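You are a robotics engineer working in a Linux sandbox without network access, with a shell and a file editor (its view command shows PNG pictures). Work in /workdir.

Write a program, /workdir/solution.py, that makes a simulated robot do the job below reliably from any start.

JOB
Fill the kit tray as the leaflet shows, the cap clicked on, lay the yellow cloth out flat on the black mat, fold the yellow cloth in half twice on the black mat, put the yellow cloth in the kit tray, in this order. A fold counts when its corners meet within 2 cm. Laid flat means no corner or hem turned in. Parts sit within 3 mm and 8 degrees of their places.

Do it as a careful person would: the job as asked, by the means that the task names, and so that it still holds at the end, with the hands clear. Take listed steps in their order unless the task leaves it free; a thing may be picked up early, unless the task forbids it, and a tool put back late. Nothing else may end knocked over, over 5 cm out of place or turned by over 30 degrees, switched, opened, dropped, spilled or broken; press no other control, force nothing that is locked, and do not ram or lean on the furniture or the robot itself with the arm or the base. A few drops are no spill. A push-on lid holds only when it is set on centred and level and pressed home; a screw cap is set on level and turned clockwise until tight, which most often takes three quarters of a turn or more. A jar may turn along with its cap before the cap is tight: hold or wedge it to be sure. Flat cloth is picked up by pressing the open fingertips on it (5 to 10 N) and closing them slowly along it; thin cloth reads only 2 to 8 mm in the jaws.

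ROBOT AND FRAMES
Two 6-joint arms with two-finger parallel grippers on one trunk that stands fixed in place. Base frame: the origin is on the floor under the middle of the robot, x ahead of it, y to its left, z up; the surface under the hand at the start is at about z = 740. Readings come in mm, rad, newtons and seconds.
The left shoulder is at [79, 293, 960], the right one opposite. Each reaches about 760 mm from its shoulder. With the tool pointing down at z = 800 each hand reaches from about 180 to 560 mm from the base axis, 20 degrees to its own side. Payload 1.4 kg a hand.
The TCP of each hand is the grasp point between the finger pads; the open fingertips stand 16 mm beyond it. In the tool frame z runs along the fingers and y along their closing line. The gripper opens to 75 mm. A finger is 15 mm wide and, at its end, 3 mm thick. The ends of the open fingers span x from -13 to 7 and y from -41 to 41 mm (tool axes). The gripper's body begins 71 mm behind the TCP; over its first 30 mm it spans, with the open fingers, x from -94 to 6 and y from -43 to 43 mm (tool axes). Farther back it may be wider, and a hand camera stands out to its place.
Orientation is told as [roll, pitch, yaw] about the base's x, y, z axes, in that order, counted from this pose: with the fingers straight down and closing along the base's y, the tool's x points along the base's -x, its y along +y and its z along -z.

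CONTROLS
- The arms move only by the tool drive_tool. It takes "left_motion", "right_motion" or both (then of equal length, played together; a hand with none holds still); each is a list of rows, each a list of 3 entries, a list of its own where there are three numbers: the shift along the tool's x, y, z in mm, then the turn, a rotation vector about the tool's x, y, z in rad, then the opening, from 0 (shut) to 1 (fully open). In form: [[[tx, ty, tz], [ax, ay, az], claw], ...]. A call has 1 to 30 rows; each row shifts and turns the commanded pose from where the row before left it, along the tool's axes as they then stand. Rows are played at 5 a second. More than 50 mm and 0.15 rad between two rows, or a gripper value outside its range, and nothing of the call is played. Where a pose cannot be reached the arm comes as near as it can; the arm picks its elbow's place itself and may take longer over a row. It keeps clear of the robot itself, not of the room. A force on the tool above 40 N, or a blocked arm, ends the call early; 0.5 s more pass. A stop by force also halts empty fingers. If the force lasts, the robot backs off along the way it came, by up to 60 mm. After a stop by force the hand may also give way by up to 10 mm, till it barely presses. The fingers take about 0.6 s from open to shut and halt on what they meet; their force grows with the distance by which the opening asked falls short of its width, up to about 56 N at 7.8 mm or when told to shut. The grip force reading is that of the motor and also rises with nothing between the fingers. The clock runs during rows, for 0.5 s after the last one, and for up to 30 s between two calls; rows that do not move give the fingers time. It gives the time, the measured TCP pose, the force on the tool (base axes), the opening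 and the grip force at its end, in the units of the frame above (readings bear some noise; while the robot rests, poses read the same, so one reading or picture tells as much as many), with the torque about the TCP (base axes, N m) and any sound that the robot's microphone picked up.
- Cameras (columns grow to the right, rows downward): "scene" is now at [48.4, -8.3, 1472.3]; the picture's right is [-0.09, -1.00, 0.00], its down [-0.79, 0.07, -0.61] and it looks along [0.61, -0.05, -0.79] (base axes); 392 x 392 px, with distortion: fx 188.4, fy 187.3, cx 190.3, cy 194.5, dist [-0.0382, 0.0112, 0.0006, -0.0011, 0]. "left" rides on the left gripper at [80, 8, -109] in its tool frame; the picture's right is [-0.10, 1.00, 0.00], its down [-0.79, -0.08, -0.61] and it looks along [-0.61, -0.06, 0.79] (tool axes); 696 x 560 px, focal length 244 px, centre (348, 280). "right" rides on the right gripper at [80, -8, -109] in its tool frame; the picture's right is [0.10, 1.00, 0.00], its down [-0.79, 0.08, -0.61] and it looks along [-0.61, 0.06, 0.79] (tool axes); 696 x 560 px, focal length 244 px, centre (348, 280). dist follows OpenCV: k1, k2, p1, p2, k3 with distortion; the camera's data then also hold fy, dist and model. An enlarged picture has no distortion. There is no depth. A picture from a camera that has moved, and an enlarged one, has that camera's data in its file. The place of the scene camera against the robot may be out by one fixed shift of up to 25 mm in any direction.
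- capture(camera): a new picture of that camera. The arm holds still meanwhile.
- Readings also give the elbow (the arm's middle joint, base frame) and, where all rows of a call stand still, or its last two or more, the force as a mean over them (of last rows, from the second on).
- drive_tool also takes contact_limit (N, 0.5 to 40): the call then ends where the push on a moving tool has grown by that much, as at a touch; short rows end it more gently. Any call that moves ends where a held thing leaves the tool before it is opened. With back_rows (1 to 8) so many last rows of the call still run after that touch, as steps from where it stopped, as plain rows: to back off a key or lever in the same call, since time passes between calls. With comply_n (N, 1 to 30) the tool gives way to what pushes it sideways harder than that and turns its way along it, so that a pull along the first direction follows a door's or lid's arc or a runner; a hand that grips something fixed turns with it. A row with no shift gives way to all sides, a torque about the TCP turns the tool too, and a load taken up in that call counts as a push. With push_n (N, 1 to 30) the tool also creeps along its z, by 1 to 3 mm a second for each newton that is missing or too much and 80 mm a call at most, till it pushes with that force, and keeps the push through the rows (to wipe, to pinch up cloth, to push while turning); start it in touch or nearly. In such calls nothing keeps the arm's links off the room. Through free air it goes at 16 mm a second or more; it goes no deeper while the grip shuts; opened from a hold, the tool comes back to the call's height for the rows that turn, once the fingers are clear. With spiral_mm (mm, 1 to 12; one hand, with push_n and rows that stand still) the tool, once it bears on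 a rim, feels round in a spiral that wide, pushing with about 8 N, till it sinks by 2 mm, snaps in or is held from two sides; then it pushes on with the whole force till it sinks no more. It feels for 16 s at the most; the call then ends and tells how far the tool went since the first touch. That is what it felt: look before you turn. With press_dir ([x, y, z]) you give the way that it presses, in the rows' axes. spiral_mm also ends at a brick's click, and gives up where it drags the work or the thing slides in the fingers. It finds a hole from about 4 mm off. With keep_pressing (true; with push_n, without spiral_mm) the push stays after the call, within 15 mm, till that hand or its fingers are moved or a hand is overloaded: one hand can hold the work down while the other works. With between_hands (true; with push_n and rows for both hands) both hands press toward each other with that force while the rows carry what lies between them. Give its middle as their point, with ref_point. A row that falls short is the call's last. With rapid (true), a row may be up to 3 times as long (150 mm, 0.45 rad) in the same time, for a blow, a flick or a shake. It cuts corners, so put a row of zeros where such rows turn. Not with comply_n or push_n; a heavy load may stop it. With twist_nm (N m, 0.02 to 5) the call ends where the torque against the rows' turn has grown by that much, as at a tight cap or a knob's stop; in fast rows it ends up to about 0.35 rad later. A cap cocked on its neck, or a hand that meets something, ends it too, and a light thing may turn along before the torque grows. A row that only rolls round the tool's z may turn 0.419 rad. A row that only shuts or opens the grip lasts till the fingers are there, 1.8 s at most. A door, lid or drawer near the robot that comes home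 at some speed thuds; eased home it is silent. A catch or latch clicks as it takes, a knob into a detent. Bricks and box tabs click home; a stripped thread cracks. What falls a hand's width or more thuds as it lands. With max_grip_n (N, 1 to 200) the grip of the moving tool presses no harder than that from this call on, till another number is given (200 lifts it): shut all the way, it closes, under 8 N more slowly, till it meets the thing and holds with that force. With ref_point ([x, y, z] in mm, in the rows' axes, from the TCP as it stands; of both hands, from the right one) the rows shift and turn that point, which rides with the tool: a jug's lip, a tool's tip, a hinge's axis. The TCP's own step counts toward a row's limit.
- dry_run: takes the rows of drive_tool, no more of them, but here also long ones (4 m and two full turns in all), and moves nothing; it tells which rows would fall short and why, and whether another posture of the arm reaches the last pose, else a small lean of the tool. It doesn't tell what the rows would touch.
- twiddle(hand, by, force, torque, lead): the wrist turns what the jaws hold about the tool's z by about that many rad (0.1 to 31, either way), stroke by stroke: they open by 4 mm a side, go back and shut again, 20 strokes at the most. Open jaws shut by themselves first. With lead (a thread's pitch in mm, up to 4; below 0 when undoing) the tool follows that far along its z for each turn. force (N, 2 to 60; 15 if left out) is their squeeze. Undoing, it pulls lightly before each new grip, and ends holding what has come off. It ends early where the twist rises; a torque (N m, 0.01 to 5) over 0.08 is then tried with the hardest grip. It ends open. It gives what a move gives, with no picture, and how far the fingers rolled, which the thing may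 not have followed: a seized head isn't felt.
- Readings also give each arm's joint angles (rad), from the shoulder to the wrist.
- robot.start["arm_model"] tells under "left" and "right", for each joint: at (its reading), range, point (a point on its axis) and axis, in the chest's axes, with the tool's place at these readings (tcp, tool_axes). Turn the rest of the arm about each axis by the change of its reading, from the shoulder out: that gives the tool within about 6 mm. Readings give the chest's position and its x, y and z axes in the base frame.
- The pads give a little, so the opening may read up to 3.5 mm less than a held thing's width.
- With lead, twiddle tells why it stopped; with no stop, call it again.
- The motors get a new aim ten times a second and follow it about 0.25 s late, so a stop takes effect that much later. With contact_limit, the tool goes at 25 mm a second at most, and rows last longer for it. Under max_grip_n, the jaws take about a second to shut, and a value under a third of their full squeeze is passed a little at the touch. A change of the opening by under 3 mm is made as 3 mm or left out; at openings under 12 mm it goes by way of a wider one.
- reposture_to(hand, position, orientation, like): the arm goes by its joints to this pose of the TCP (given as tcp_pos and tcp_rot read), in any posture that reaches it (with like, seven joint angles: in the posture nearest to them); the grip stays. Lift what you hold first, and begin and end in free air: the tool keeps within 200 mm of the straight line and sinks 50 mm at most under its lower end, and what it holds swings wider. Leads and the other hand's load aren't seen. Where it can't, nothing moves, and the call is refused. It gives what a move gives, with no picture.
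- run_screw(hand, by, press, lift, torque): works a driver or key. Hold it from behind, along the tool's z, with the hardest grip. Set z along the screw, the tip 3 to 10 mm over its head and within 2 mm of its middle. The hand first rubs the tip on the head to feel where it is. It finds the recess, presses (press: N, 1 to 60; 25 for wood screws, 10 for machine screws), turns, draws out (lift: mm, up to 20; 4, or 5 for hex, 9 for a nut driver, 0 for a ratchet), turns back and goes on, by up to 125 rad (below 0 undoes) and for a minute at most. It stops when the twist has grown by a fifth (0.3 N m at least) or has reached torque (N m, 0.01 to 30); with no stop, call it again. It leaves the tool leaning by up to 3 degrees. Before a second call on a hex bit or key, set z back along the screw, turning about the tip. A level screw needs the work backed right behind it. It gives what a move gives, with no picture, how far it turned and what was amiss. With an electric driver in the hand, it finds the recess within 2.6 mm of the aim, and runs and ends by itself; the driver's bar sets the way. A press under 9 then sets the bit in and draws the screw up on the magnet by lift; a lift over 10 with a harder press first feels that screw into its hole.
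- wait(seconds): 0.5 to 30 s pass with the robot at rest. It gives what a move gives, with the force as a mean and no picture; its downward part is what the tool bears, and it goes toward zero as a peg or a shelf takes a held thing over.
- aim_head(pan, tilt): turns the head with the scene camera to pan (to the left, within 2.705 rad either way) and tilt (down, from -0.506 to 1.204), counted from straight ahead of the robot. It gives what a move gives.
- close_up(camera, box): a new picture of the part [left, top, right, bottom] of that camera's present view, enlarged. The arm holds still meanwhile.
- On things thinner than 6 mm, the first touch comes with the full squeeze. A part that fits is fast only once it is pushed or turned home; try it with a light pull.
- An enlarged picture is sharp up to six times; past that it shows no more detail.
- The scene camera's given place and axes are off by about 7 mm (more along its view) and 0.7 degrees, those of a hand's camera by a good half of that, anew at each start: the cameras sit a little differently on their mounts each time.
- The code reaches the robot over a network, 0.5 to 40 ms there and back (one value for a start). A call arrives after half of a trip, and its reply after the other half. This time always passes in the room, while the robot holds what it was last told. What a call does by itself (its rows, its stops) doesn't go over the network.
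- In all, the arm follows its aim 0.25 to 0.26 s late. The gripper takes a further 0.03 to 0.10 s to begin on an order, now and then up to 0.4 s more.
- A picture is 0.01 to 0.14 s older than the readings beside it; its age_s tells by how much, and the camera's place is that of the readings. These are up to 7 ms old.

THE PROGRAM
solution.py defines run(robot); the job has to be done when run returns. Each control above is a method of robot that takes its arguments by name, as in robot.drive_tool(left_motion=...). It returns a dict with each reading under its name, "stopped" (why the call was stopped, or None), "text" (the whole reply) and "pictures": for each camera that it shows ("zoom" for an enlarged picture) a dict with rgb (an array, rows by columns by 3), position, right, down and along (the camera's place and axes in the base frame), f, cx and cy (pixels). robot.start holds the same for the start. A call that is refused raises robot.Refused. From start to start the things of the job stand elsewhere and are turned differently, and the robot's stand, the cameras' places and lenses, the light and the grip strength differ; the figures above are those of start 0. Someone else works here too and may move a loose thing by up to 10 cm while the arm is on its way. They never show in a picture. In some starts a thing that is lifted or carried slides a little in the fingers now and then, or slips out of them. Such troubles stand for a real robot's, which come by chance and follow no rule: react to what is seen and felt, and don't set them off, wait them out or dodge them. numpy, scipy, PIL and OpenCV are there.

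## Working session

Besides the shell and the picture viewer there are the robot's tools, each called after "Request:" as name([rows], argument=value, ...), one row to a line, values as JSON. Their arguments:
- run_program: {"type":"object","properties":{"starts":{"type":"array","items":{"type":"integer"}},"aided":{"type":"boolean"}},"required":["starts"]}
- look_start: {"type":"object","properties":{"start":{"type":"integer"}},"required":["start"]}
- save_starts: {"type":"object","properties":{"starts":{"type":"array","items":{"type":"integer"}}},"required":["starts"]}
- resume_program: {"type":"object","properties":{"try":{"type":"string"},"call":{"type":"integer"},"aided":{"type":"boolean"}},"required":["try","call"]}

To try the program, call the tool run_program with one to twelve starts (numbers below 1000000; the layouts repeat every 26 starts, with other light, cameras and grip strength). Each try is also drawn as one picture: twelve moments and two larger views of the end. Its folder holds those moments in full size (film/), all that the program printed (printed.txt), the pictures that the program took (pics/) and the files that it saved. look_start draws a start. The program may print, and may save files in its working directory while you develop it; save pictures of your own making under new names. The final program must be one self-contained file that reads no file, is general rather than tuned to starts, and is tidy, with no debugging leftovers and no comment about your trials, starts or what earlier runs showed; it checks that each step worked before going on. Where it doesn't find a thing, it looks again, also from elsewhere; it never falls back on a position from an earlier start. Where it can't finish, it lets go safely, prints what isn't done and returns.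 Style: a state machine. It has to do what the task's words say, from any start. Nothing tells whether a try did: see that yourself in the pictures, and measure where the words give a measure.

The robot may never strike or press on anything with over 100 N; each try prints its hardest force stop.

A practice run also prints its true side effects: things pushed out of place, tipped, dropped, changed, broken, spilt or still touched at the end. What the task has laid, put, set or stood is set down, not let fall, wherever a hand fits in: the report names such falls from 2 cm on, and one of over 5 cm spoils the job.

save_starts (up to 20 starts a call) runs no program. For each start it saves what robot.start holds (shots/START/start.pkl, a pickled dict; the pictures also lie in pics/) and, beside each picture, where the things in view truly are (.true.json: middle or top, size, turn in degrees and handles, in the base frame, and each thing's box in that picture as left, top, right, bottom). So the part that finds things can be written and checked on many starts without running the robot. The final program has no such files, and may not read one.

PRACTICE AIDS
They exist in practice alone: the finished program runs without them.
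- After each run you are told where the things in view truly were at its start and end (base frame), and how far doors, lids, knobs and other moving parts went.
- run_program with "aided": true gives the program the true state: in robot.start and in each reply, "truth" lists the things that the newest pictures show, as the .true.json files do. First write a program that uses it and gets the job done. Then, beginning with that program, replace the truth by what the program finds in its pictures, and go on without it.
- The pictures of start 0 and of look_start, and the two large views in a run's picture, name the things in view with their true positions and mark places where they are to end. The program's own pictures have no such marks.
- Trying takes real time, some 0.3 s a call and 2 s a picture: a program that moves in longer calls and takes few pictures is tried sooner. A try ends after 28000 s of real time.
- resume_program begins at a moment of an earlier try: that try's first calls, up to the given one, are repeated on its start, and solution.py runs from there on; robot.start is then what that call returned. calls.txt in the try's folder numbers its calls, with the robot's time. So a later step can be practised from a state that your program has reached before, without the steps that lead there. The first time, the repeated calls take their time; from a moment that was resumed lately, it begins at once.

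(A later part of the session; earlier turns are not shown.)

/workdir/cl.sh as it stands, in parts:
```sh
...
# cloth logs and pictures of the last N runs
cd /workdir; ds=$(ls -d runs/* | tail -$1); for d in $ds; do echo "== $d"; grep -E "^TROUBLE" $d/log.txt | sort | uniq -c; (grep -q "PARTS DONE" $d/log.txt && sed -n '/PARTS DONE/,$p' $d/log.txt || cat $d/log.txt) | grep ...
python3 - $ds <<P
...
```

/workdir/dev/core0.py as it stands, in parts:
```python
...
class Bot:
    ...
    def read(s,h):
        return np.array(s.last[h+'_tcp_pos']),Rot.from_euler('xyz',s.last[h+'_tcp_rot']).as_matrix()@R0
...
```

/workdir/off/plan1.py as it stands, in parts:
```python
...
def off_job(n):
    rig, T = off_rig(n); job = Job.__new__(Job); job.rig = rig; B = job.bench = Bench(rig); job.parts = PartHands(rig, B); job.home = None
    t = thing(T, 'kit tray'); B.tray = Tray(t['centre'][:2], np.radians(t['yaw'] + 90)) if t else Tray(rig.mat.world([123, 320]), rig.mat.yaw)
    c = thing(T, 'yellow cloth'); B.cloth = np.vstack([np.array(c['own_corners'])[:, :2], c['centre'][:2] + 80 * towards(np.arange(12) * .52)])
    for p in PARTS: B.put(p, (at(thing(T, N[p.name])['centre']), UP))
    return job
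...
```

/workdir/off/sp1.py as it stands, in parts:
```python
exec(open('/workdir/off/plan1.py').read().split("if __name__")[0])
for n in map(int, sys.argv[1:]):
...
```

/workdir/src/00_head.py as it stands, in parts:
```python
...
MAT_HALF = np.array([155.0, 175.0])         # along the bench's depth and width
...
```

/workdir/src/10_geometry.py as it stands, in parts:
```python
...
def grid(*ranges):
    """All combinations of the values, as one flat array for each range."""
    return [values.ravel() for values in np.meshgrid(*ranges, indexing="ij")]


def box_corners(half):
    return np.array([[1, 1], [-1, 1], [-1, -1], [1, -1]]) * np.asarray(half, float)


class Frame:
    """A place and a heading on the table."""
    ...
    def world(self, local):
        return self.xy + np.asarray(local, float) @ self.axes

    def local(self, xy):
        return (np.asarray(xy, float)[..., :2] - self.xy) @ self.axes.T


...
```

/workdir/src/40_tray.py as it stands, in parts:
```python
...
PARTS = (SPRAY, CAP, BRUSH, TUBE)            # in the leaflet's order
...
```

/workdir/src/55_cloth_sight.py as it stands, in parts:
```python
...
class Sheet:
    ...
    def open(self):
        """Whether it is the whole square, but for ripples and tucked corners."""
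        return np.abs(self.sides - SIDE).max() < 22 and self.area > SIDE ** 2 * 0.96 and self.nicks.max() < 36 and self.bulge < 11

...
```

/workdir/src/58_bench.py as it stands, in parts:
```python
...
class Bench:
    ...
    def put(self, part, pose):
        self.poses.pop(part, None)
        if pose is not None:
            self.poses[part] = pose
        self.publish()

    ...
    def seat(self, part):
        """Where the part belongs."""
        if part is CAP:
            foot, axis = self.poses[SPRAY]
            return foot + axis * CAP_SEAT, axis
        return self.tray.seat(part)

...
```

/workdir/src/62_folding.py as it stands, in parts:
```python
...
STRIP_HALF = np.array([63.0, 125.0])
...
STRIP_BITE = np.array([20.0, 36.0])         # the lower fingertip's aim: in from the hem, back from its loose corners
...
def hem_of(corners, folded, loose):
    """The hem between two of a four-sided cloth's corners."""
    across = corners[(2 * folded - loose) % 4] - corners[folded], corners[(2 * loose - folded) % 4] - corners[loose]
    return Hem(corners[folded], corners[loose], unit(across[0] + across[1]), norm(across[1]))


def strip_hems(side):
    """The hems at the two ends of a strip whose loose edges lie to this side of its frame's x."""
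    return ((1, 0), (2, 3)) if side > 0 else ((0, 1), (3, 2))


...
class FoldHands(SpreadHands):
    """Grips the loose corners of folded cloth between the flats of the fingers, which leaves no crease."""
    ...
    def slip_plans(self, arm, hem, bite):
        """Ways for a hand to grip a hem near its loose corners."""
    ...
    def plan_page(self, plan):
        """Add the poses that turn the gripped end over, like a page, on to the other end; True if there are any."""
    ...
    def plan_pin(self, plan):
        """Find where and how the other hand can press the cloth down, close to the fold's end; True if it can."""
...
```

View /workdir/view/b.png

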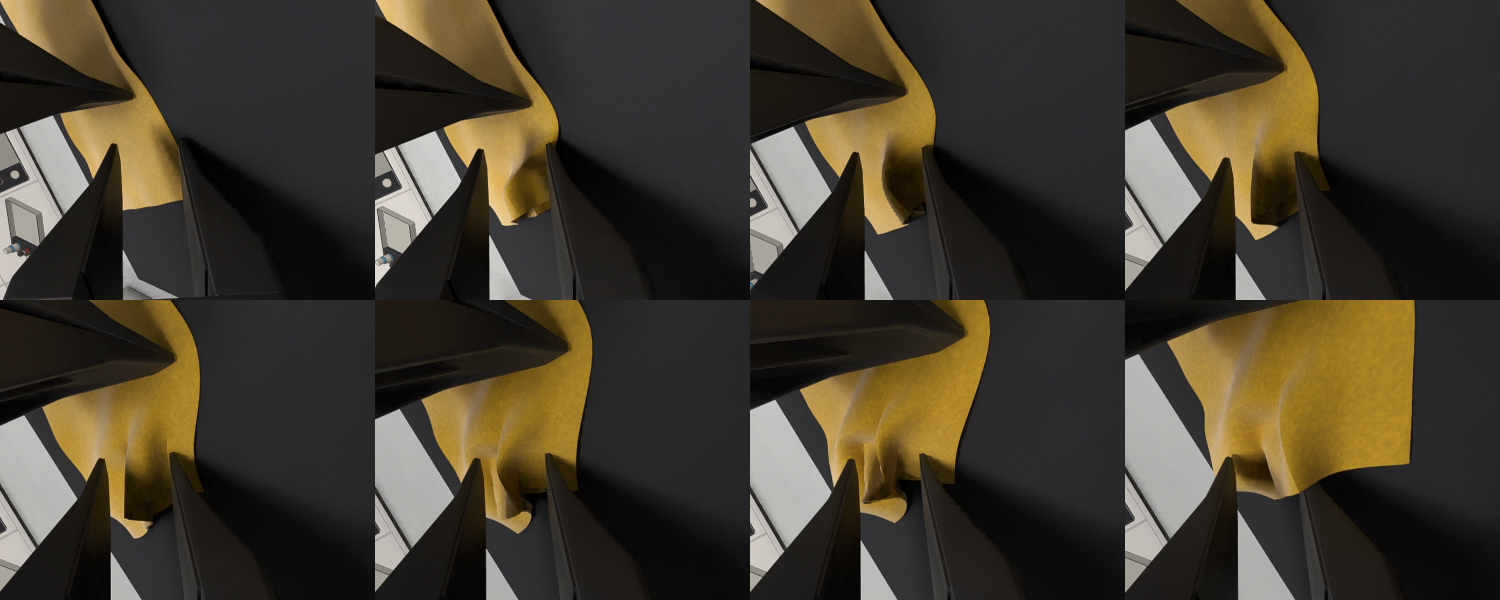

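```bash
cd /workdir; for d in runs/0[4-9][0-9]_start14 runs/10[0-9]_start14; do [ -f $d/log.txt ] || continue; echo "== $(basename $d): $(tail -c 2500 $d/solution.py | grep -oE "(fold[a-z0-9_]*|quarter[a-z_]*|halve[a-z_]*|slip[a-z_]*|page[a-z_]*|deliver[a-z_]*|transport[a-z_]*|tuck[a-z_]*)\(" | sort -u | tr -d '\n') :: $(tail -1 $d/log.txt | sed 's/np.float64//g; s/array//g; s/, /,/g' | cut -c1-130)"; done; cat dev/c4.py | cut -c1-220 | head -80
```

```text
== 040_start14: fold1( :: pinch False 0.0 2.4 span 144.0
== 041_start14: fold1( :: 
== 042_start14: fold1( :: 54
== 043_start14:  :: 94
== 044_start14: fold2( :: 23
== 045_start14: fold2( :: 21
== 046_start14: fold2( ::   area 32655
== 047_start14:  ::   area 66101 sides [245. 250. 250. 249.] diag [359. 345.] true diag [359. 338.] call 51
== 048_start14:  ::   area 65216 sides [244. 251. 249. 251.] diag [353. 351.] true diag [353. 345.] call 44
== 049_start14: fold2( ::    rel [(-51,6,1),(25,56,1),(78,-54,1),(-53,-8,23)] near [ 27.  90. 121.  27.] max 142.0
== 050_start14:  ::    rel [(1,9,6),(6,-11,2),(-10,4,12),(3,-1,24)] near [13. 21. 13. 18.] max 24.0
== 051_start14:  ::   area 65219 sides [247. 250. 248. 252.] diag [353. 352.] true diag [353. 346.] call 47
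== 052_start14:  :: 
== 053_start14:  ::    rel [(0,12,4),(-3,-22,2),(1,12,5),(2,-2,21)] near [ 2. 29.  2. 21.] max 35.0
== 054_start14:  ::    rel [(-6,-21,1),(-26,15,8),(6,0,3),(26,5,1)] near [25. 36. 20. 20.] max 52.0
== 055_start14:  ::    rel [(6,13,4),(-13,-19,1),(-1,8,4),(7,-1,19)] near [ 9. 30.  9. 19.] max 37.0
== 056_start14:  ::    rel [(4,14,1),(-11,-33,1),(8,22,2),(-1,-3,17)] near [ 9. 35.  9. 24.] max 58.0
== 057_start14:  ::    rel [(-9,8,4),(105,-23,1),(-72,1,1),(-24,14,7)] near [ 16. 119.  50.  16.] max 179.0
== 058_start14:  ::    rel [(11,23,4),(0,-15,5),(-10,4,3),(-1,-11,25)] near [28. 20. 22. 20.] max 41.0
== 059_start14:  ::    rel [(15,3,31),(-6,16,23),(-6,-10,1),(-4,-9,9)] near [25. 25.  8.  8.] max 39.0
== 060_start14:  ::    rel [(26,-10,8),(-14,30,28),(-8,-11,1),(-4,-9,6)] near [30. 46.  7.  7.] max 60.0
== 061_start14:  ::    rel [(18,12,5),(13,-12,1),(-18,2,6),(-12,-2,22)] near [26. 26. 18. 18.] max 38.0
== 062_start14:  ::    rel [(-10,11,1),(10,-6,1),(-16,8,7),(16,-12,7)] near [ 9. 10.  9. 10.] max 39.0
== 063_start14:  ::    rel [(24,13,4),(-4,-13,6),(-13,0,17),(-7,0,24)] near [38. 19.  9.  9.] max 41.0
== 064_start14:  ::    rel [(-9,56,11),(-13,0,1),(6,-26,13),(16,-29,29)] near [57. 34. 19. 19.] max 90.0
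== 065_start14:  ::    rel [(20,12,1),(8,-13,1),(-17,2,1),(-11,-1,17)] near [28. 28. 17. 17.] max 38.0
== 066_start14:  ::    rel [(-6,34,12),(23,2,10),(-8,-6,3),(-9,-30,10)] near [40. 33. 26. 26.] max 64.0
== 067_start14:  ::    rel [(15,1,1),(8,-22,1),(-20,3,1),(-3,19,13)] near [24. 24. 26. 26.] max 44.0
== 068_start14:  :: 
== 069_start14:  :: 
== 070_start14:  :: 
== 071_start14:  ::    rel [(38,0,8),(42,-13,9),(-119,32,1),(39,-20,8)] near [ 14.   8. 159.   8.] max 167.0
== 072_start14:  ::    rel [(36,-6,13),(35,-12,9),(-98,32,2),(27,-14,10)] near [  7.   7. 133.   8.] max 140.0
== 073_start14:  ::    rel [(38,3,12),(36,-5,9),(-100,23,1),(26,-21,19)] near [  9.   9. 134.  21.] max 139.0
== 074_start14:  ::    rel [(-5,125,13),(3,122,9),(-4,-125,1),(6,-122,14)] near [ 9.  9. 17. 17.] max 250.0
== 075_start14:  ::    rel [(108,4,13),(105,-4,9),(-141,15,4),(-72,-14,102)] near [  9.   9. 123. 123.] max 250.0
== 076_start14:  ::    rel [(107,4,12),(104,-4,9),(-143,12,2),(-68,-13,97)] near [  9.   9. 124. 124.] max 250.0
== 077_start14:  ::    rel [(108,3,13),(106,-5,9),(-142,12,3),(-72,-10,94)] near [  9.   9. 117. 117.] max 250.0
== 078_start14:  ::    rel [(79,12,13),(77,4,9),(-78,-1,97),(-78,-15,113)] near [ 9.  9. 21. 21.] max 188.0
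== 079_start14:  ::    rel [(82,6,8),(85,-3,8),(-83,2,84),(-84,-5,106)] near [ 9.  9. 23. 23.] max 195.0
== 080_start14:  ::    rel [(70,5,13),(68,-3,9),(-65,6,85),(-74,-7,102)] near [ 9.  9. 23. 23.] max 170.0
== 081_start14:  ::    rel [(-9,5,3),(-9,2,2),(2,3,20),(16,-9,10)] near [ 3.  3. 20. 21.] max 29.0
== 082_start14:  :: 
== 083_start14:  ::    rel [(6,7,14),(3,3,9),(-16,-1,24),(7,-9,9)] near [ 7.  7. 24. 13.] max 28.0
== 084_start14: transport( ::    rel [(10,15,5),(8,13,3),(-19,-4,29),(1,-24,8)] near [ 3.  3. 35. 35.] max 42.0
== 085_start14: transport( ::    rel [(0,6,1),(-2,-11,1),(-5,7,21),(8,-3,8)] near [15. 14. 21. 14.] max 27.0
== 086_start14: transport( ::    rel [(16,-18,3),(17,18,1),(-15,-2,6),(-18,3,18)] near [36. 36. 13. 13.] max 43.0
== 087_start14: transport( ::    rel [(1,-17,3),(17,18,1),(-13,2,8),(-4,-3,13)] near [17. 32. 11. 11.] max 38.0
== 088_start14:  ::    rel [(6,6,6),(6,1,5),(-23,4,16),(11,-10,15)] near [ 5.  5. 31. 16.] max 37.0
== 089_start14:  ::    rel [(0,6,7),(1,2,6),(-8,6,12),(7,-15,10)] near [ 4.  4.  9. 18.] max 25.0
== 090_start14:  ::    rel [(3,8,7),(6,1,6),(-13,5,14),(4,-13,10)] near [ 8.  8. 18. 15.] max 26.0
== 091_start14:  ::    rel [(6,-1,9),(5,-4,6),(-14,11,14),(3,-6,9)] near [ 4.  4. 23.  4.] max 25.0
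== 092_start14:  ::    rel [(-14,4,5),(-17,3,3),(11,-3,13),(20,-4,6)] near [ 4.  4. 11. 11.] max 38.0
== 093_start14:  ::    rel [(-13,7,5),(-16,5,3),(10,0,16),(18,-13,2)] near [ 4.  4. 20. 20.] max 38.0
== 094_start14: page( ::    rel [(-13,18,14),(-13,13,9),(7,-4,13),(19,-28,3)] near [ 7.  7. 27. 29.] max 57.0
== 095_start14: page( ::    rel [(8,29,3),(-73,39,13),(33,-40,1),(31,-29,14)] near [63. 82. 17. 17.] max 133.0
== 096_start14:  ::    rel [(-14,13,13),(-17,10,9),(11,0,3),(20,-23,1)] near [ 6.  6. 25. 25.] max 52.0
== 097_start14:  :: 
== 098_start14:  :: 
== 099_start14:  :: 
== 100_start14: fold2(page_poses(slip(slip_out( :: 
== 101_start14: fold2(page_poses(slip(slip_out( ::    rel [(1,4,7),(13,-9,4),(-3,4,1),(-12,0,12)] near [ 7. 17.  7. 14.] max 27.0
== 102_start14: fold2(page_poses(slip(slip_out( ::    rel [(9,-1,3),(13,-16,1),(-9,8,1),(-14,9,12)] near [16. 16. 12. 12.] max 39.0
== 103_start14: fold2(page_poses(slip(slip_out( ::    rel [(-3,3,22),(2,-1,16),(5,2,1),(-5,-3,14)] near [ 9.  8. 16.  8.] max 22.0
== 104_start14: fold2(page_poses(slip(slip_out( :: 
== 105_start14: fold2(page_poses(slip(slip_out( ::    rel [(-6,10,7),(-4,2,8),(6,-8,1),(4,-4,8)] near [8. 8. 8. 8.] max 22.0
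== 106_start14: fold2(page_poses(slip(slip_out( ::    rel [(-10,23,1),(-3,6,5),(10,-13,1),(3,-16,14)] near [19. 19. 15. 15.] max 44.0
== 107_start14: deliver(fold2(slip(slip_out( :: 
== 108_start14: deliver(fold2(slip(slip_out( :: 
== 109_start14: deliver(fold2(slip(slip_out( :: bed [[92.0,-51.0],[-47.0,92.0],[-60.0,-97.0],[90.0,-47.0]]
class Y(X):
    def __init__(s, robot):
        robot = Spy(robot); s.robot = robot; s.rig = rig = Rig(robot); s.H = ClothHands(rig); s.n = 0
        rig.park(*rig.arms); rig.locate_mat(); s.views = []
        for arm in rig.arms:
            rig.locate_fingers(arm); s.views += rig.calibrate(arm); rig.park(arm)
        s.T = robot.capture(camera='scene')['truth']; s.W = truth_frame(rig, s.T)
def clear_parts(x):
    rig = x.rig; M = rig.mat; l, r = rig.arms
    spots = {r: [M.world([f, k]) for k in (-340, -270) for f in (60, -20, -100)], l: [M.world([f, k]) for k in (330, 260) for f in (170, 90)]}
    P = [(n, h) for n, h in (('swab tube', 45), ('dust brush', 40), ('screen spray', 45), ('spray cap', 21)) if thing(x.T, n)]
    for name, h in sorted(P, key=lambda p: M.local(x.W(thing(x.T, p[0])['centre']))[0]):
        t = thing(x.robot.capture(camera='scene')['truth'], name) or thing(x.T, name); p = x.W(t['centre'])[:2]
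        for a, tilt in itertools.product((r, l), np.arange(0, 1.0, .1)):
            R = hand_axes(heading(p - a.base), tilt)
            to = [k for k, s in enumerate(spots[a]) for R2 in [hand_axes(heading(s - a.base), tilt)] if all(rig.allows(a, at(s, k), R2) for k in (h, 130))]
            if to and all(rig.allows(a, at(p, k), R) for k in (h, 130)): break
        else: log('left standing', name); continue
        to = spots[a].pop(to[0]); rig.park(rig.other(a))
        rig.swing({a: a.reach((at(p, 130), R))}, claws={a: .8}); rig.line(a, (at(p, h + 25), R), (at(p, h), R))
        rig.grip({a: 0}, 6, max_grip_n=15); rig.line(a, (at(p, 130), R))
        R = hand_axes(heading(to - a.base), tilt); rig.swing({a: a.reach((at(to, 130), R))}); rig.line(a, (at(to, h + 15), R)); rig.line(a, (at(to, h + 4 * (a is l)), R), step=5); rig.grip({a: .6}, 4, max_grip_n=200); ri
    rig.park(l, r)
def can(x, arm, tip):
    try: x.H.carry_axes(arm, tip, 0., np.eye(3)); return True
    except Trouble: return False
def lay(x, width, shift, height=300):
    rig = x.rig; l, r = rig.arms; H = x.H; M = rig.mat
    line = H.tip(l)[:2] - H.tip(r)[:2]; turn = wrap(M.yaw + np.pi / 2 - heading(line))
    P = lambda f, h: {a: at(M.world([f, shift + a.side * width / 2]), h) for a in (l, r)}
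    path = lambda *ps: {a: [p[a] for p in ps] for a in (l, r)}
    start = next(f for f in range(210, -100, -10) if all(can(x, a, p) for a, p in P(f, height).items()))
    end = next(f for f in range(-115, 0, 5) if all(can(x, a, p) for a, p in P(f, 5).items()))
    H.carry({a: [H.tip(a) + UP * 50, P(min(start, 60), height)[a], P(start, height)[a]] for a in (l, r)}, turn); log('  up', start, end, l.gap, r.gap); x.cloth('  hang')
    H.carry(path(P(start - 15, 250), P(end + 50, 30), P(end, 5)))
    H.let_go(l, r); rig.park(l, r)
def drag(x, arm, xy):
    rig = x.rig; H = x.H; M = rig.mat
    two(x, *((xy, None) if arm is rig.left else (None, xy)))
    if not H.holds(arm): H.let_go(arm); rig.park(arm); return
    far = next(k for k in range(-240, 100, 10) if can(x, arm, at(M.world([0, k * arm.side]), 340)))
    P = lambda k, h: at(M.world([0, k * arm.side]), h)
    H.carry({arm: [H.tip(arm) + UP * 80, at(H.tip(arm) * .7 + .3 * P(0, 0), 280), P(max(far, 0), 340), P(far, 340)]}); log('  far', far); x.cloth('  hang')
    H.carry({arm: [P(far + 20, 300), P(far + 310, 30), P(max(far + 350, 170), 6)]})
    H.let_go(arm); rig.park(arm)
def choose(x, o, cs, trail):
    rig = x.rig; l, r = rig.arms; best = []; reach = (o @ trail).max()
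    for a, b in itertools.permutations(cs, 2):
        d = b.xy - a.xy; e = unit(d); n = left_of(e); side = (o - a.xy) @ n
        if not 140 < norm(d) < 262 or side.min() < -45: continue
        score = .4 * (a.trueness + b.trueness) + min(norm(d), 248) / 100 + side.min() / 60 + sum(np.exp(((c.xy @ trail) - reach) / 70) for c in (a, b)) * .5
        best.append((score, a, b))
    for score, a, b in sorted(best, key=lambda t: -t[0]):
        pa, pb = a.xy + a.inward * 25, b.xy + b.inward * 25
        for pa, pb in sorted(((pa, pb), (pb, pa)), key=lambda p: -p[0][1]):
            if x.H.plan({l: pa, r: pb}): log('pair', round(score, 2), a.xy, b.xy, norm(a.xy - b.xy).round()); return pa, pb
def flatten(x):
    rig = x.rig; l, r = rig.arms; H = x.H; M = rig.mat
    shift = np.clip(M.local([M.xy[0], 0])[1] * .2, -25, 25)
    o, cs, C = look(x, 'start', at(M.world([[-200, 100], [-200, 480], [150, 100], [150, 480]])))
    c = max((c for c in cs if M.local(c.xy)[0] < 5 and H.plan({l: c.xy + c.inward * 25})), key=lambda c: c.trueness)
    drag(x, l, c.xy + c.inward * 25); trail = -M.axes[1]
    for k in range(6):
        o, cs, C = look(x, 'op%d' % k)
        if area(o) > 60500: return C
        pair = choose(x, o, cs, trail)
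        if pair is None:
            c = max(cs, key=lambda c: c.xy @ trail); arm = min(rig.arms, key=lambda a: norm(a.base - c.xy)); drag(x, arm, c.xy + c.inward * 25); trail = -M.axes[1] * arm.side; continue
        pa, pb = pair; two(x, pa, pb)
        if not H.holds(l, r): H.let_go(l, r); rig.park(l, r); continue
        lay(x, norm(pa - pb) - 15, shift); trail = M.axes[0]
    else: look(x, 'end')
def run(robot):
    t = time.time(); x = Y(robot); clear_parts(x); save_state(x.rig, 'state.pkl'); log('cleared at call', x.robot.n, time.time() - t)
    flatten(x); log(time.time() - t)
```

```bash
cd /workdir; for n in 049 050 053 054 055 056 057 058 059 060 061 062 063 064 065 066 067; do d=runs/${n}_start14; echo "== $n: $(tail -4 $d/solution.py | tr '\n' ' ' | cut -c1-250)"; grep -i "pinch\|gap" $d/log.txt | tail -2 | sed 's/np.float64//g; s/array//g; s/, /,/g' | cut -c1-110; done; grep -n "^def " dev/c5.py dev/c6.py dev/c7.py | cut -c1-170
```

```text
== 049:     x = X(robot, '/workdir/runs/009_start14/state.pkl'); rig = x.rig; l, r = rig.arms; H = x.H; M = rig.mat     S, C = look(x, 'flat'); u = -M.axes[0]     foldA(x, S, u, M.world([-60, 0])); S, C = look(x, 'f1'); mism(x, C, u)     fold2(x, C, r, sense
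pinch True 2.4 2.2 [([ 0.9,-0.7]),([ 0.3,-0.7])]
pinch 2.0 0.11395715584651311 [-0. -0. -1.]
== 050:     x = X(robot, '/workdir/runs/009_start14/state.pkl'); rig = x.rig; l, r = rig.arms; H = x.H; M = rig.mat     S, C = look(x, 'flat'); u = -M.axes[0]     foldA(x, S, u, M.world([-60, 0])); S, C = look(x, 'f1'); mism(x, C, u)     u = foldB(x, S, r); 
pinch True 2.2 2.1 [([0.8,3.2]),([-1.5,-0.4])]
pinch 3.0 0.015125184548701709 [-0. -0. -1.]
== 053: def run(robot):     x = X(robot, '/workdir/runs/009_start14/state.pkl'); rig = x.rig; l, r = rig.arms; H = x.H; M = rig.mat     S, C = look(x, 'f1')     u = foldB(x, S, r, back=-25); S, C = look(x, 'f2'); mism(x, C, u) 
pinch 3.1 0.014589289765045532 [-0. -0. -1.]
== 054:     i = S.sides[:2].argmax(); e = unit(S.edges[i] - S.edges[i + 2]); e = e * np.sign(e[1])     turn_cloth(x, {a: S.centre + e * a.side * 95 for a in (l, r)}, S.centre, M.xy, np.pi / 2); rig.park(l, r)     S, C = look(x, 'turned'); mism(x, C, u)     f
pinch True 5.1 3.0 [([-0.8,-3.8]),([-2.3, 3.6])]
== 055: def run(robot):     x = X(robot, '/workdir/runs/009_start14/state.pkl'); rig = x.rig; l, r = rig.arms; H = x.H; M = rig.mat     S = Sheet(cloth_outline(rig.scene_view(at(M.world(box_corners(MAT_HALF + 10))))))     u = foldB(x, S, r, **nextp()); S, C 
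pinch 3.7
== 056: def run(robot):     x = X(robot, '/workdir/runs/009_start14/state.pkl'); rig = x.rig; l, r = rig.arms; H = x.H; M = rig.mat     S = Sheet(cloth_outline(rig.scene_view(at(M.world(box_corners(MAT_HALF + 10))))))     u = foldB(x, S, r, **nextp()); S, C 
pinch 2.6
== 057: def run(robot):     x = X(robot, '/workdir/runs/009_start14/state.pkl'); rig = x.rig; l, r = rig.arms; H = x.H; M = rig.mat     S = Sheet(cloth_outline(rig.scene_view(at(M.world(box_corners(MAT_HALF + 10))))))     u = foldB(x, S, r, **nextp()); S, C 
pinch 10.2
== 058: def run(robot):     x = X(robot, '/workdir/runs/009_start14/state.pkl'); rig = x.rig; l, r = rig.arms; H = x.H; M = rig.mat     S = Sheet(cloth_outline(rig.scene_view(at(M.world(box_corners(MAT_HALF + 10))))))     u = foldB(x, S, r, **nextp()); S, C 
pinch 3.1
== 059: def run(robot):     x = X(robot, '/workdir/runs/009_start14/state.pkl'); rig = x.rig; l, r = rig.arms; H = x.H; M = rig.mat     S = Sheet(cloth_outline(rig.scene_view(at(M.world(box_corners(MAT_HALF + 10))))))     u = foldC(x, S, r, **nextp()); S, C 
pinched 5.9 [-1.8 -9.7]
pinch [[467,-213,754],[456,-214,747],[479,5,741],[471,-1,755]] top 762.0 open 0.48
== 060: def run(robot):     x = X(robot, '/workdir/runs/009_start14/state.pkl'); rig = x.rig; l, r = rig.arms; H = x.H; M = rig.mat     S = Sheet(cloth_outline(rig.scene_view(at(M.world(box_corners(MAT_HALF + 10))))))     u = foldC(x, S, r, **nextp()); S, C 
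pinched 2.4 [-2.9 -8.6]
pinch [[463,-224,767],[451,-227,746],[474,9,741],[465,5,755]] top 767.0 open 0.47
== 061: def run(robot):     x = X(robot, '/workdir/runs/009_start14/state.pkl'); rig = x.rig; l, r = rig.arms; H = x.H; M = rig.mat     S = Sheet(cloth_outline(rig.scene_view(at(M.world(box_corners(MAT_HALF + 10)))), 6))     u = move_pad(x, S, r, **nextp());
pinched 7.5 [ -0.9 -10.4]
pinch [[482,-92,746],[461,-93,743],[476,-84,750],[467,-95,765]] top 786.0 open 0.21
== 062: def run(robot):     x = X(robot, '/workdir/runs/009_start14/state.pkl'); rig = x.rig; l, r = rig.arms; H = x.H; M = rig.mat     S = Sheet(cloth_outline(rig.scene_view(at(M.world(box_corners(MAT_HALF + 10)))), 6))     u = move_pad(x, S, r, **nextp());
pinched 6.4 [-11.8  -1.5]
pinch [[475,-78,746],[451,-88,741],[467,-67,750],[459,-79,765]] top 783.0 open 0.24
== 063: def run(robot):     x = X(robot, '/workdir/runs/009_start14/state.pkl'); rig = x.rig; l, r = rig.arms; H = x.H; M = rig.mat     S = Sheet(cloth_outline(rig.scene_view(at(M.world(box_corners(MAT_HALF + 10)))), 6))     u = move_pad(x, S, r, **nextp());
pinched 3.2 [5.8 4.2]
pinch [[464,-95,763],[456,-93,748],[445,-106,762],[449,-112,774]] top 777.0 open 0.23
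== 064: def run(robot):     x = X(robot, '/workdir/runs/009_start14/state.pkl'); rig = x.rig; l, r = rig.arms; H = x.H; M = rig.mat     P = nextp(); S = Sheet(cloth_outline(rig.scene_view(at(M.world(box_corners(MAT_HALF + 10)))), 4))     u = globals()[P.pop(
pinched 2.9 [-9.7 -5.1]
pinch [[470,-81,744],[451,-94,741],[461,-70,747],[456,-83,762]] top 776.0 open 0.23
== 065: def run(robot):     x = X(robot, '/workdir/runs/009_start14/state.pkl'); rig = x.rig; l, r = rig.arms; H = x.H; M = rig.mat     P = nextp(); S = Sheet(cloth_outline(rig.scene_view(at(M.world(box_corners(MAT_HALF + 10)))), 4))     u = globals()[P.pop(
pinch 1.9
pinch [[478,-75,742],[458,-87,741],[471,-61,742],[466,-71,759]] top 772.0 open 0.24
== 066: def run(robot):     x = X(robot, '/workdir/runs/009_start14/state.pkl'); rig = x.rig; l, r = rig.arms; H = x.H; M = rig.mat     P = nextp(); S = Sheet(cloth_outline(rig.scene_view(at(M.world(box_corners(MAT_HALF + 10)))), 4))     u = globals()[P.pop(
pinch 1.6
pinch [[481,-61,742],[463,-80,741],[474,-50,741],[471,-61,758]] top 763.0 open 0.25
== 067: def run(robot):     x = X(robot, '/workdir/runs/009_start14/state.pkl'); rig = x.rig; l, r = rig.arms; H = x.H; M = rig.mat     P = nextp(); S = Sheet(cloth_outline(rig.scene_view(at(M.world(box_corners(MAT_HALF + 10)))), 4))     u = globals()[P.pop(
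pinch 2.8
dev/c5.py:1:def tp(x, spots, closings=None, opening=50, push=8):
dev/c5.py:4:def cin(C, i, d=30):
dev/c5.py:6:def lay2(x, width, shift=0, height=300, opening=50, snap=False):
dev/c5.py:17:def edge_pinch(x, C, i, j, opening=36, mode=.5, edge=7, push=8):
dev/c5.py:27:def lay3(x, width, sense, shift=0, height=300, opening=36, stop=110):
dev/c5.py:36:def trial(x, a, p, R, opening, push, rows=8):
dev/c5.py:48:def smooth_release(x, outs, opening=50, push=4):
dev/c5.py:56:def lay3(x, width, sense, shift=0, height=300, opening=50, stop=75):
dev/c5.py:65:def can2(x, tips, turn=0):
dev/c5.py:68:def lay3(x, width, sense, shift=0, height=280, opening=50, stop=75):
dev/c5.py:77:def tip_axes(x, a, pts, wall, along=None):
dev/c5.py:83:def wipe(x, pin, p, a, s, e, force=3, hold=8):
dev/c5.py:96:def press_q(a, q, f):
dev/c5.py:99:def slide_jaws(x, moves, push, rows=7):
dev/c5.py:106:def corner_pinch(x, A, B, centre, opening=42, so=8, edge=10):
dev/c5.py:111:def shake(x, d, n=3, amp=50):
dev/c5.py:116:def lay4(x, width, sense, shift=0, height=300, opening=42, stop=115, shaking=None):
dev/c5.py:127:def fold1(x, C, opening=44, end=0):
dev/c5.py:141:def corner_pinch(x, A, B, centre, opening=42):
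dev/c5.py:149:def withdraw(x, *arms):
dev/c5.py:152:def fold2(x, C, a, back=58, opening=56, push=8, sense=1):
dev/c5.py:160:def fold2(x, C, a, back=58, opening=56, push=8, sense=1):
dev/c6.py:1:def hlook(x, a, xy, name, h=110, box=None):
dev/c6.py:9:def look(x, name, pts=None):
dev/c6.py:17:def square(x, S, gain=1.0):
dev/c6.py:21:def mism(x, C, u):
dev/c6.py:24:def foldA(x, S, u, end, opening=44, inset=12, trail=True):
dev/c6.py:38:def foldB(x, S, a, sense=-1, opening=75, push=8, back=0):
dev/c6.py:46:def pat(x, a, p, d, slide=0, push=5):
dev/c6.py:49:def turn_cloth(x, spots, centre, to, turn):
dev/c6.py:53:def nextp():
dev/c6.py:55:def foldB(x, S, a, sense=-1, opening=75, push=8, back=0):
dev/c6.py:63:def hem_pinch(x, a, hem, n, g, push=6, out=10):
dev/c6.py:69:def foldC(x, S, a, g=30, side=12, top=90):
dev/c7.py:1:def register(x, filled=False):
dev/c7.py:5:def sheet(x, yaw, name, h=3, pts=None):
dev/c7.py:10:def show(plan): log('plan', plan.arm.name, plan.branch, plan.hem.folded.round(), plan.hem.loose.round(), plan.entry, plan.grip, round(plan.cost, 2), 'pin', (
dev/c7.py:11:def fold2(x, hems=((1, 0), (2, 3)), **kw):
dev/c7.py:15:def deliver(x, hems=((1, 0), (3, 0))):
dev/c7.py:33:def top(x, back=28, op=60, push=8, diag=False, rel='spread', edge=2):
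```

```bash
cd /workdir; cat off/base.py off/plan1.py | cut -c1-240; sed -n 1,66p src/10_geometry.py
```

```text
import glob, pickle, json, sys
for f in sorted(glob.glob('/workdir/src/*.py')): exec(compile(open(f).read(), f, 'exec'))
exec(open('/workdir/dev/dbg.py').read())
class Fake:
    def __init__(s, n): s.start = pickle.load(open(f'/workdir/shots/{n}/start.pkl', 'rb'))
def truth_of(n):
    d = json.load(open(f'/workdir/shots/{n}/pics/000_scene.true.json')); return d if isinstance(d, list) else d.get('things', d)
def off_rig(n):
    rig = Rig(Fake(n)); T = truth_of(n); m = [t for t in T if t['name'] == 'black mat'][0]
    rig.mat = Frame(m['top'][:2], np.radians(m['yaw'] + 90)); return rig, T
LAYOUTS = [0, 1, 4, 7, 8, 15, 17, 20, 23, 3, 13, 16, 24]
exec(open('/workdir/off/base.py').read())
log = print; G = {}
N = dict(spray='screen spray', tube='swab tube', brush='dust brush', cap='spray cap')
def off_job(n):
    rig, T = off_rig(n); job = Job.__new__(Job); job.rig = rig; B = job.bench = Bench(rig); job.parts = PartHands(rig, B); job.home = None
    t = thing(T, 'kit tray'); B.tray = Tray(t['centre'][:2], np.radians(t['yaw'] + 90)) if t else Tray(rig.mat.world([123, 320]), rig.mat.yaw)
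    c = thing(T, 'yellow cloth'); B.cloth = np.vstack([np.array(c['own_corners'])[:, :2], c['centre'][:2] + 80 * towards(np.arange(12) * .52)])
    for p in PARTS: B.put(p, (at(thing(T, N[p.name])['centre']), UP))
    return job
if __name__ == '__main__':
  for n in map(int, sys.argv[1:]):
    job = off_job(n); B = job.bench; t0 = time.time(); out = []
    def survey():
        loose = [p for p in PARTS if not B.seated(p)]
        if not loose: return "return_tray" if job.home else "done"
        return "fetch_tray" if max(job.parts.seat_cost(p, B.tray) for p in loose) > 0.65 else "fill"
    def move_part(a, b, fin):
        if a is None: raise Trouble('no plan')
        out.append(f'{a.part.name}:{fin.__name__[0]}{a.arm.name[0].upper()}{np.arccos(-a.axes[2,2]):.1f}'); B.put(a.part, b.pose)
    job.survey, job.move_part = survey, move_part; log = lambda *a: None
    Drag.run = lambda s: out.append(f'drag{s.arm.name[0].upper()}{job.rig.mat.local(s.target.xy).round()} c{s.cost:.2f}') or True
    state = 'survey'
    try:
        for i in range(50):
            state = getattr(job, state)()
            if state == 'done': break
    except Trouble as t: out.append(str(t))
    print(n, *out, round(time.time() - t0))

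# ---------------------------------------------------------------- geometry

def rot(vector):
    return cv2.Rodrigues(np.asarray(vector, float))[0]


def rotvec(matrix):
    return Rotation.from_matrix(matrix).as_rotvec()


def rot_z(angle):
    return rot([0.0, 0.0, angle])


def norm(v):
    return np.linalg.norm(v, axis=-1)


def unit(v):
    v = np.asarray(v, float)
    return v / np.maximum(norm(v), 1e-9)[..., None]


def wrap(angle):
    return (angle + np.pi) % (2 * np.pi) - np.pi


def heading(v):
    return float(np.arctan2(v[1], v[0]))


def towards(angle):
    return np.stack([np.cos(angle), np.sin(angle)], -1)


def left_of(v):
    v = np.asarray(v, float)
    return np.stack([-v[..., 1], v[..., 0]], -1)


def cross2(a, b):
    return a[..., 0] * b[..., 1] - a[..., 1] * b[..., 0]


def at(xy, height=0.0):
    """The points at a height above the table over xy."""
    xy = np.asarray(xy, float)[..., :2]
    z = TABLE_Z + np.asarray(height, float)
    shape = np.broadcast_shapes(xy.shape[:-1], z.shape)
    return np.concatenate([np.broadcast_to(xy, shape + (2,)), np.broadcast_to(z, shape)[..., None]], -1)


def hand_axes(yaw, tilt=0.0, lean=None):
    """Tool axes for a hand that faces the heading yaw and tilts its fingers from straight down towards lean."""
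    yaw, tilt, lean = np.broadcast_arrays(yaw, tilt, yaw if lean is None else lean)
    angles = np.stack([lean, -tilt, yaw - lean], -1).reshape(-1, 3)
    return Rotation.from_euler("ZYZ", angles).as_matrix().reshape(yaw.shape + (3, 3)) @ TOOL_DOWN


def grid(*ranges):
    """All combinations of the values, as one flat array for each range."""
    return [values.ravel() for values in np.meshgrid(*ranges, indexing="ij")]


def box_corners(half):
```

```bash
cd /workdir; cat > off/fold_map.py <<'P'
exec(open('/workdir/off/plan1.py').read().split("if __name__")[0])
def cloth_job(n):
    job = off_job(n); B = job.bench
    for p in PARTS: B.put(p, B.seat(p))
    job.cloth = FoldHands(job.rig); return job
if __name__ == '__main__':
  for n in map(int, sys.argv[1:]):
    job = cloth_job(n); H, rig = job.cloth, job.rig; mat = rig.mat; t0 = time.time(); out = []
    for x, y, turn in zip(*grid([-80, -40, 0, 40, 80], [-40, 0, 40], np.arange(-4, 5) * 0.2)):
        place = Frame(mat.world([x, y]), mat.yaw + turn); C = place.world(box_corners(STRIP_HALF))
        if not (np.abs(mat.local(C)) < MAT_HALF - 5).all(): continue
        for side in (1, -1):
            for ends, arm in zip(strip_hems(side), rig.arms):
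                hem = hem_of(C, *ends)
                plans = [p for p in H.slip_plans(arm, hem, STRIP_BITE) if H.plan_page(p)]
                plans = [p for p in sorted(plans, key=lambda p: p.cost)[:2] if H.plan_pin(p)]
                if plans: out.append((round(float(plans[0].cost), 2), int(x), int(y), round(float(turn), 1), side, arm.name[0]))
    print(n, mat.xy, round(mat.yaw, 2), len(out), sorted(out)[:5], round(time.time() - t0))
P
(python3 off/fold_map.py 0 1 4 7 8 15 17 & python3 off/fold_map.py 20 23 3 13 16 24; wait) | sed 's/, /,/g'
```

```text
20 [472. -85.] 0.0 16 [(0.02,0,0,0.8,1,'r'),(0.11,-80,0,0.0,1,'r'),(0.12,-40,0,0.2,1,'r'),(0.12,0,0,0.6,1,'r'),(0.16,-40,0,0.0,1,'r')] 1
23 [ 472. -185.] 0.0 20 [(0.0,-40,0,0.0,1,'r'),(0.0,-40,40,0.0,1,'r'),(0.0,0,0,0.0,1,'r'),(0.02,40,0,0.0,1,'r'),(0.03,-80,0,0.0,1,'r')] 1
3 [ 344. -182.] -0.79 0 [] 0
13 [ 344. -111.] -0.79 6 [(0.14,0,40,0.0,1,'l'),(0.24,-40,40,0.0,1,'l'),(0.56,-80,40,0.0,1,'l'),(1.04,-40,0,0.2,1,'l'),(1.04,0,0,0.0,1,'l')] 1
16 [ 309. -146.] -0.79 0 [] 1
24 [ 380. -146.] -0.79 5 [(0.18,-80,40,0.0,1,'l'),(0.2,-40,40,0.0,1,'l'),(0.22,0,40,0.0,1,'l'),(0.37,0,0,0.8,1,'r'),(0.78,0,0,-0.2,1,'l')] 1
0 [ 422. -135.] 0.0 16 [(0.02,0,0,0.0,1,'r'),(0.06,0,0,0.8,1,'r'),(0.08,0,40,0.0,1,'r'),(0.08,40,0,0.0,1,'r'),(0.1,-40,0,0.2,1,'r')] 1
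1 [372.  65.] 0.0 11 [(0.12,0,0,0.8,1,'r'),(0.22,0,0,-0.2,1,'l'),(0.22,40,0,-0.2,1,'l'),(0.23,0,0,-0.4,1,'l'),(0.29,-40,0,-0.4,1,'l')] 1
4 [422. 115.] 0.0 18 [(0.02,-40,0,-0.2,1,'l'),(0.02,0,40,0.0,1,'l'),(0.08,0,0,0.0,1,'l'),(0.2,-40,0,-0.4,1,'l'),(0.2,0,0,-0.2,1,'l')] 2
7 [ 372. -185.] 0.0 12 [(0.02,40,0,0.0,1,'r'),(0.02,80,0,0.0,1,'r'),(0.1,0,0,0.2,1,'r'),(0.1,40,0,0.2,1,'r'),(0.12,0,0,0.8,1,'r')] 1
8 [ 422. -235.] 0.0 19 [(0.0,0,0,0.0,1,'r'),(0.0,40,0,-0.2,1,'r'),(0.02,40,0,0.0,1,'r'),(0.02,80,0,0.0,1,'r'),(0.08,0,40,0.0,1,'r')] 1
15 [372. -85.] 0.0 10 [(0.1,0,0,0.2,1,'r'),(0.1,40,0,0.2,1,'r'),(0.12,0,0,0.8,1,'r'),(0.16,40,0,0.0,1,'r'),(0.18,0,0,0.6,1,'r')] 1
17 [372. 215.] 0.0 9 [(0.14,40,0,0.2,1,'l'),(0.2,0,0,-0.2,1,'l'),(0.2,40,-40,0.0,1,'l'),(0.2,40,0,-0.2,1,'l'),(0.2,40,0,0.0,1,'l')] 1
```

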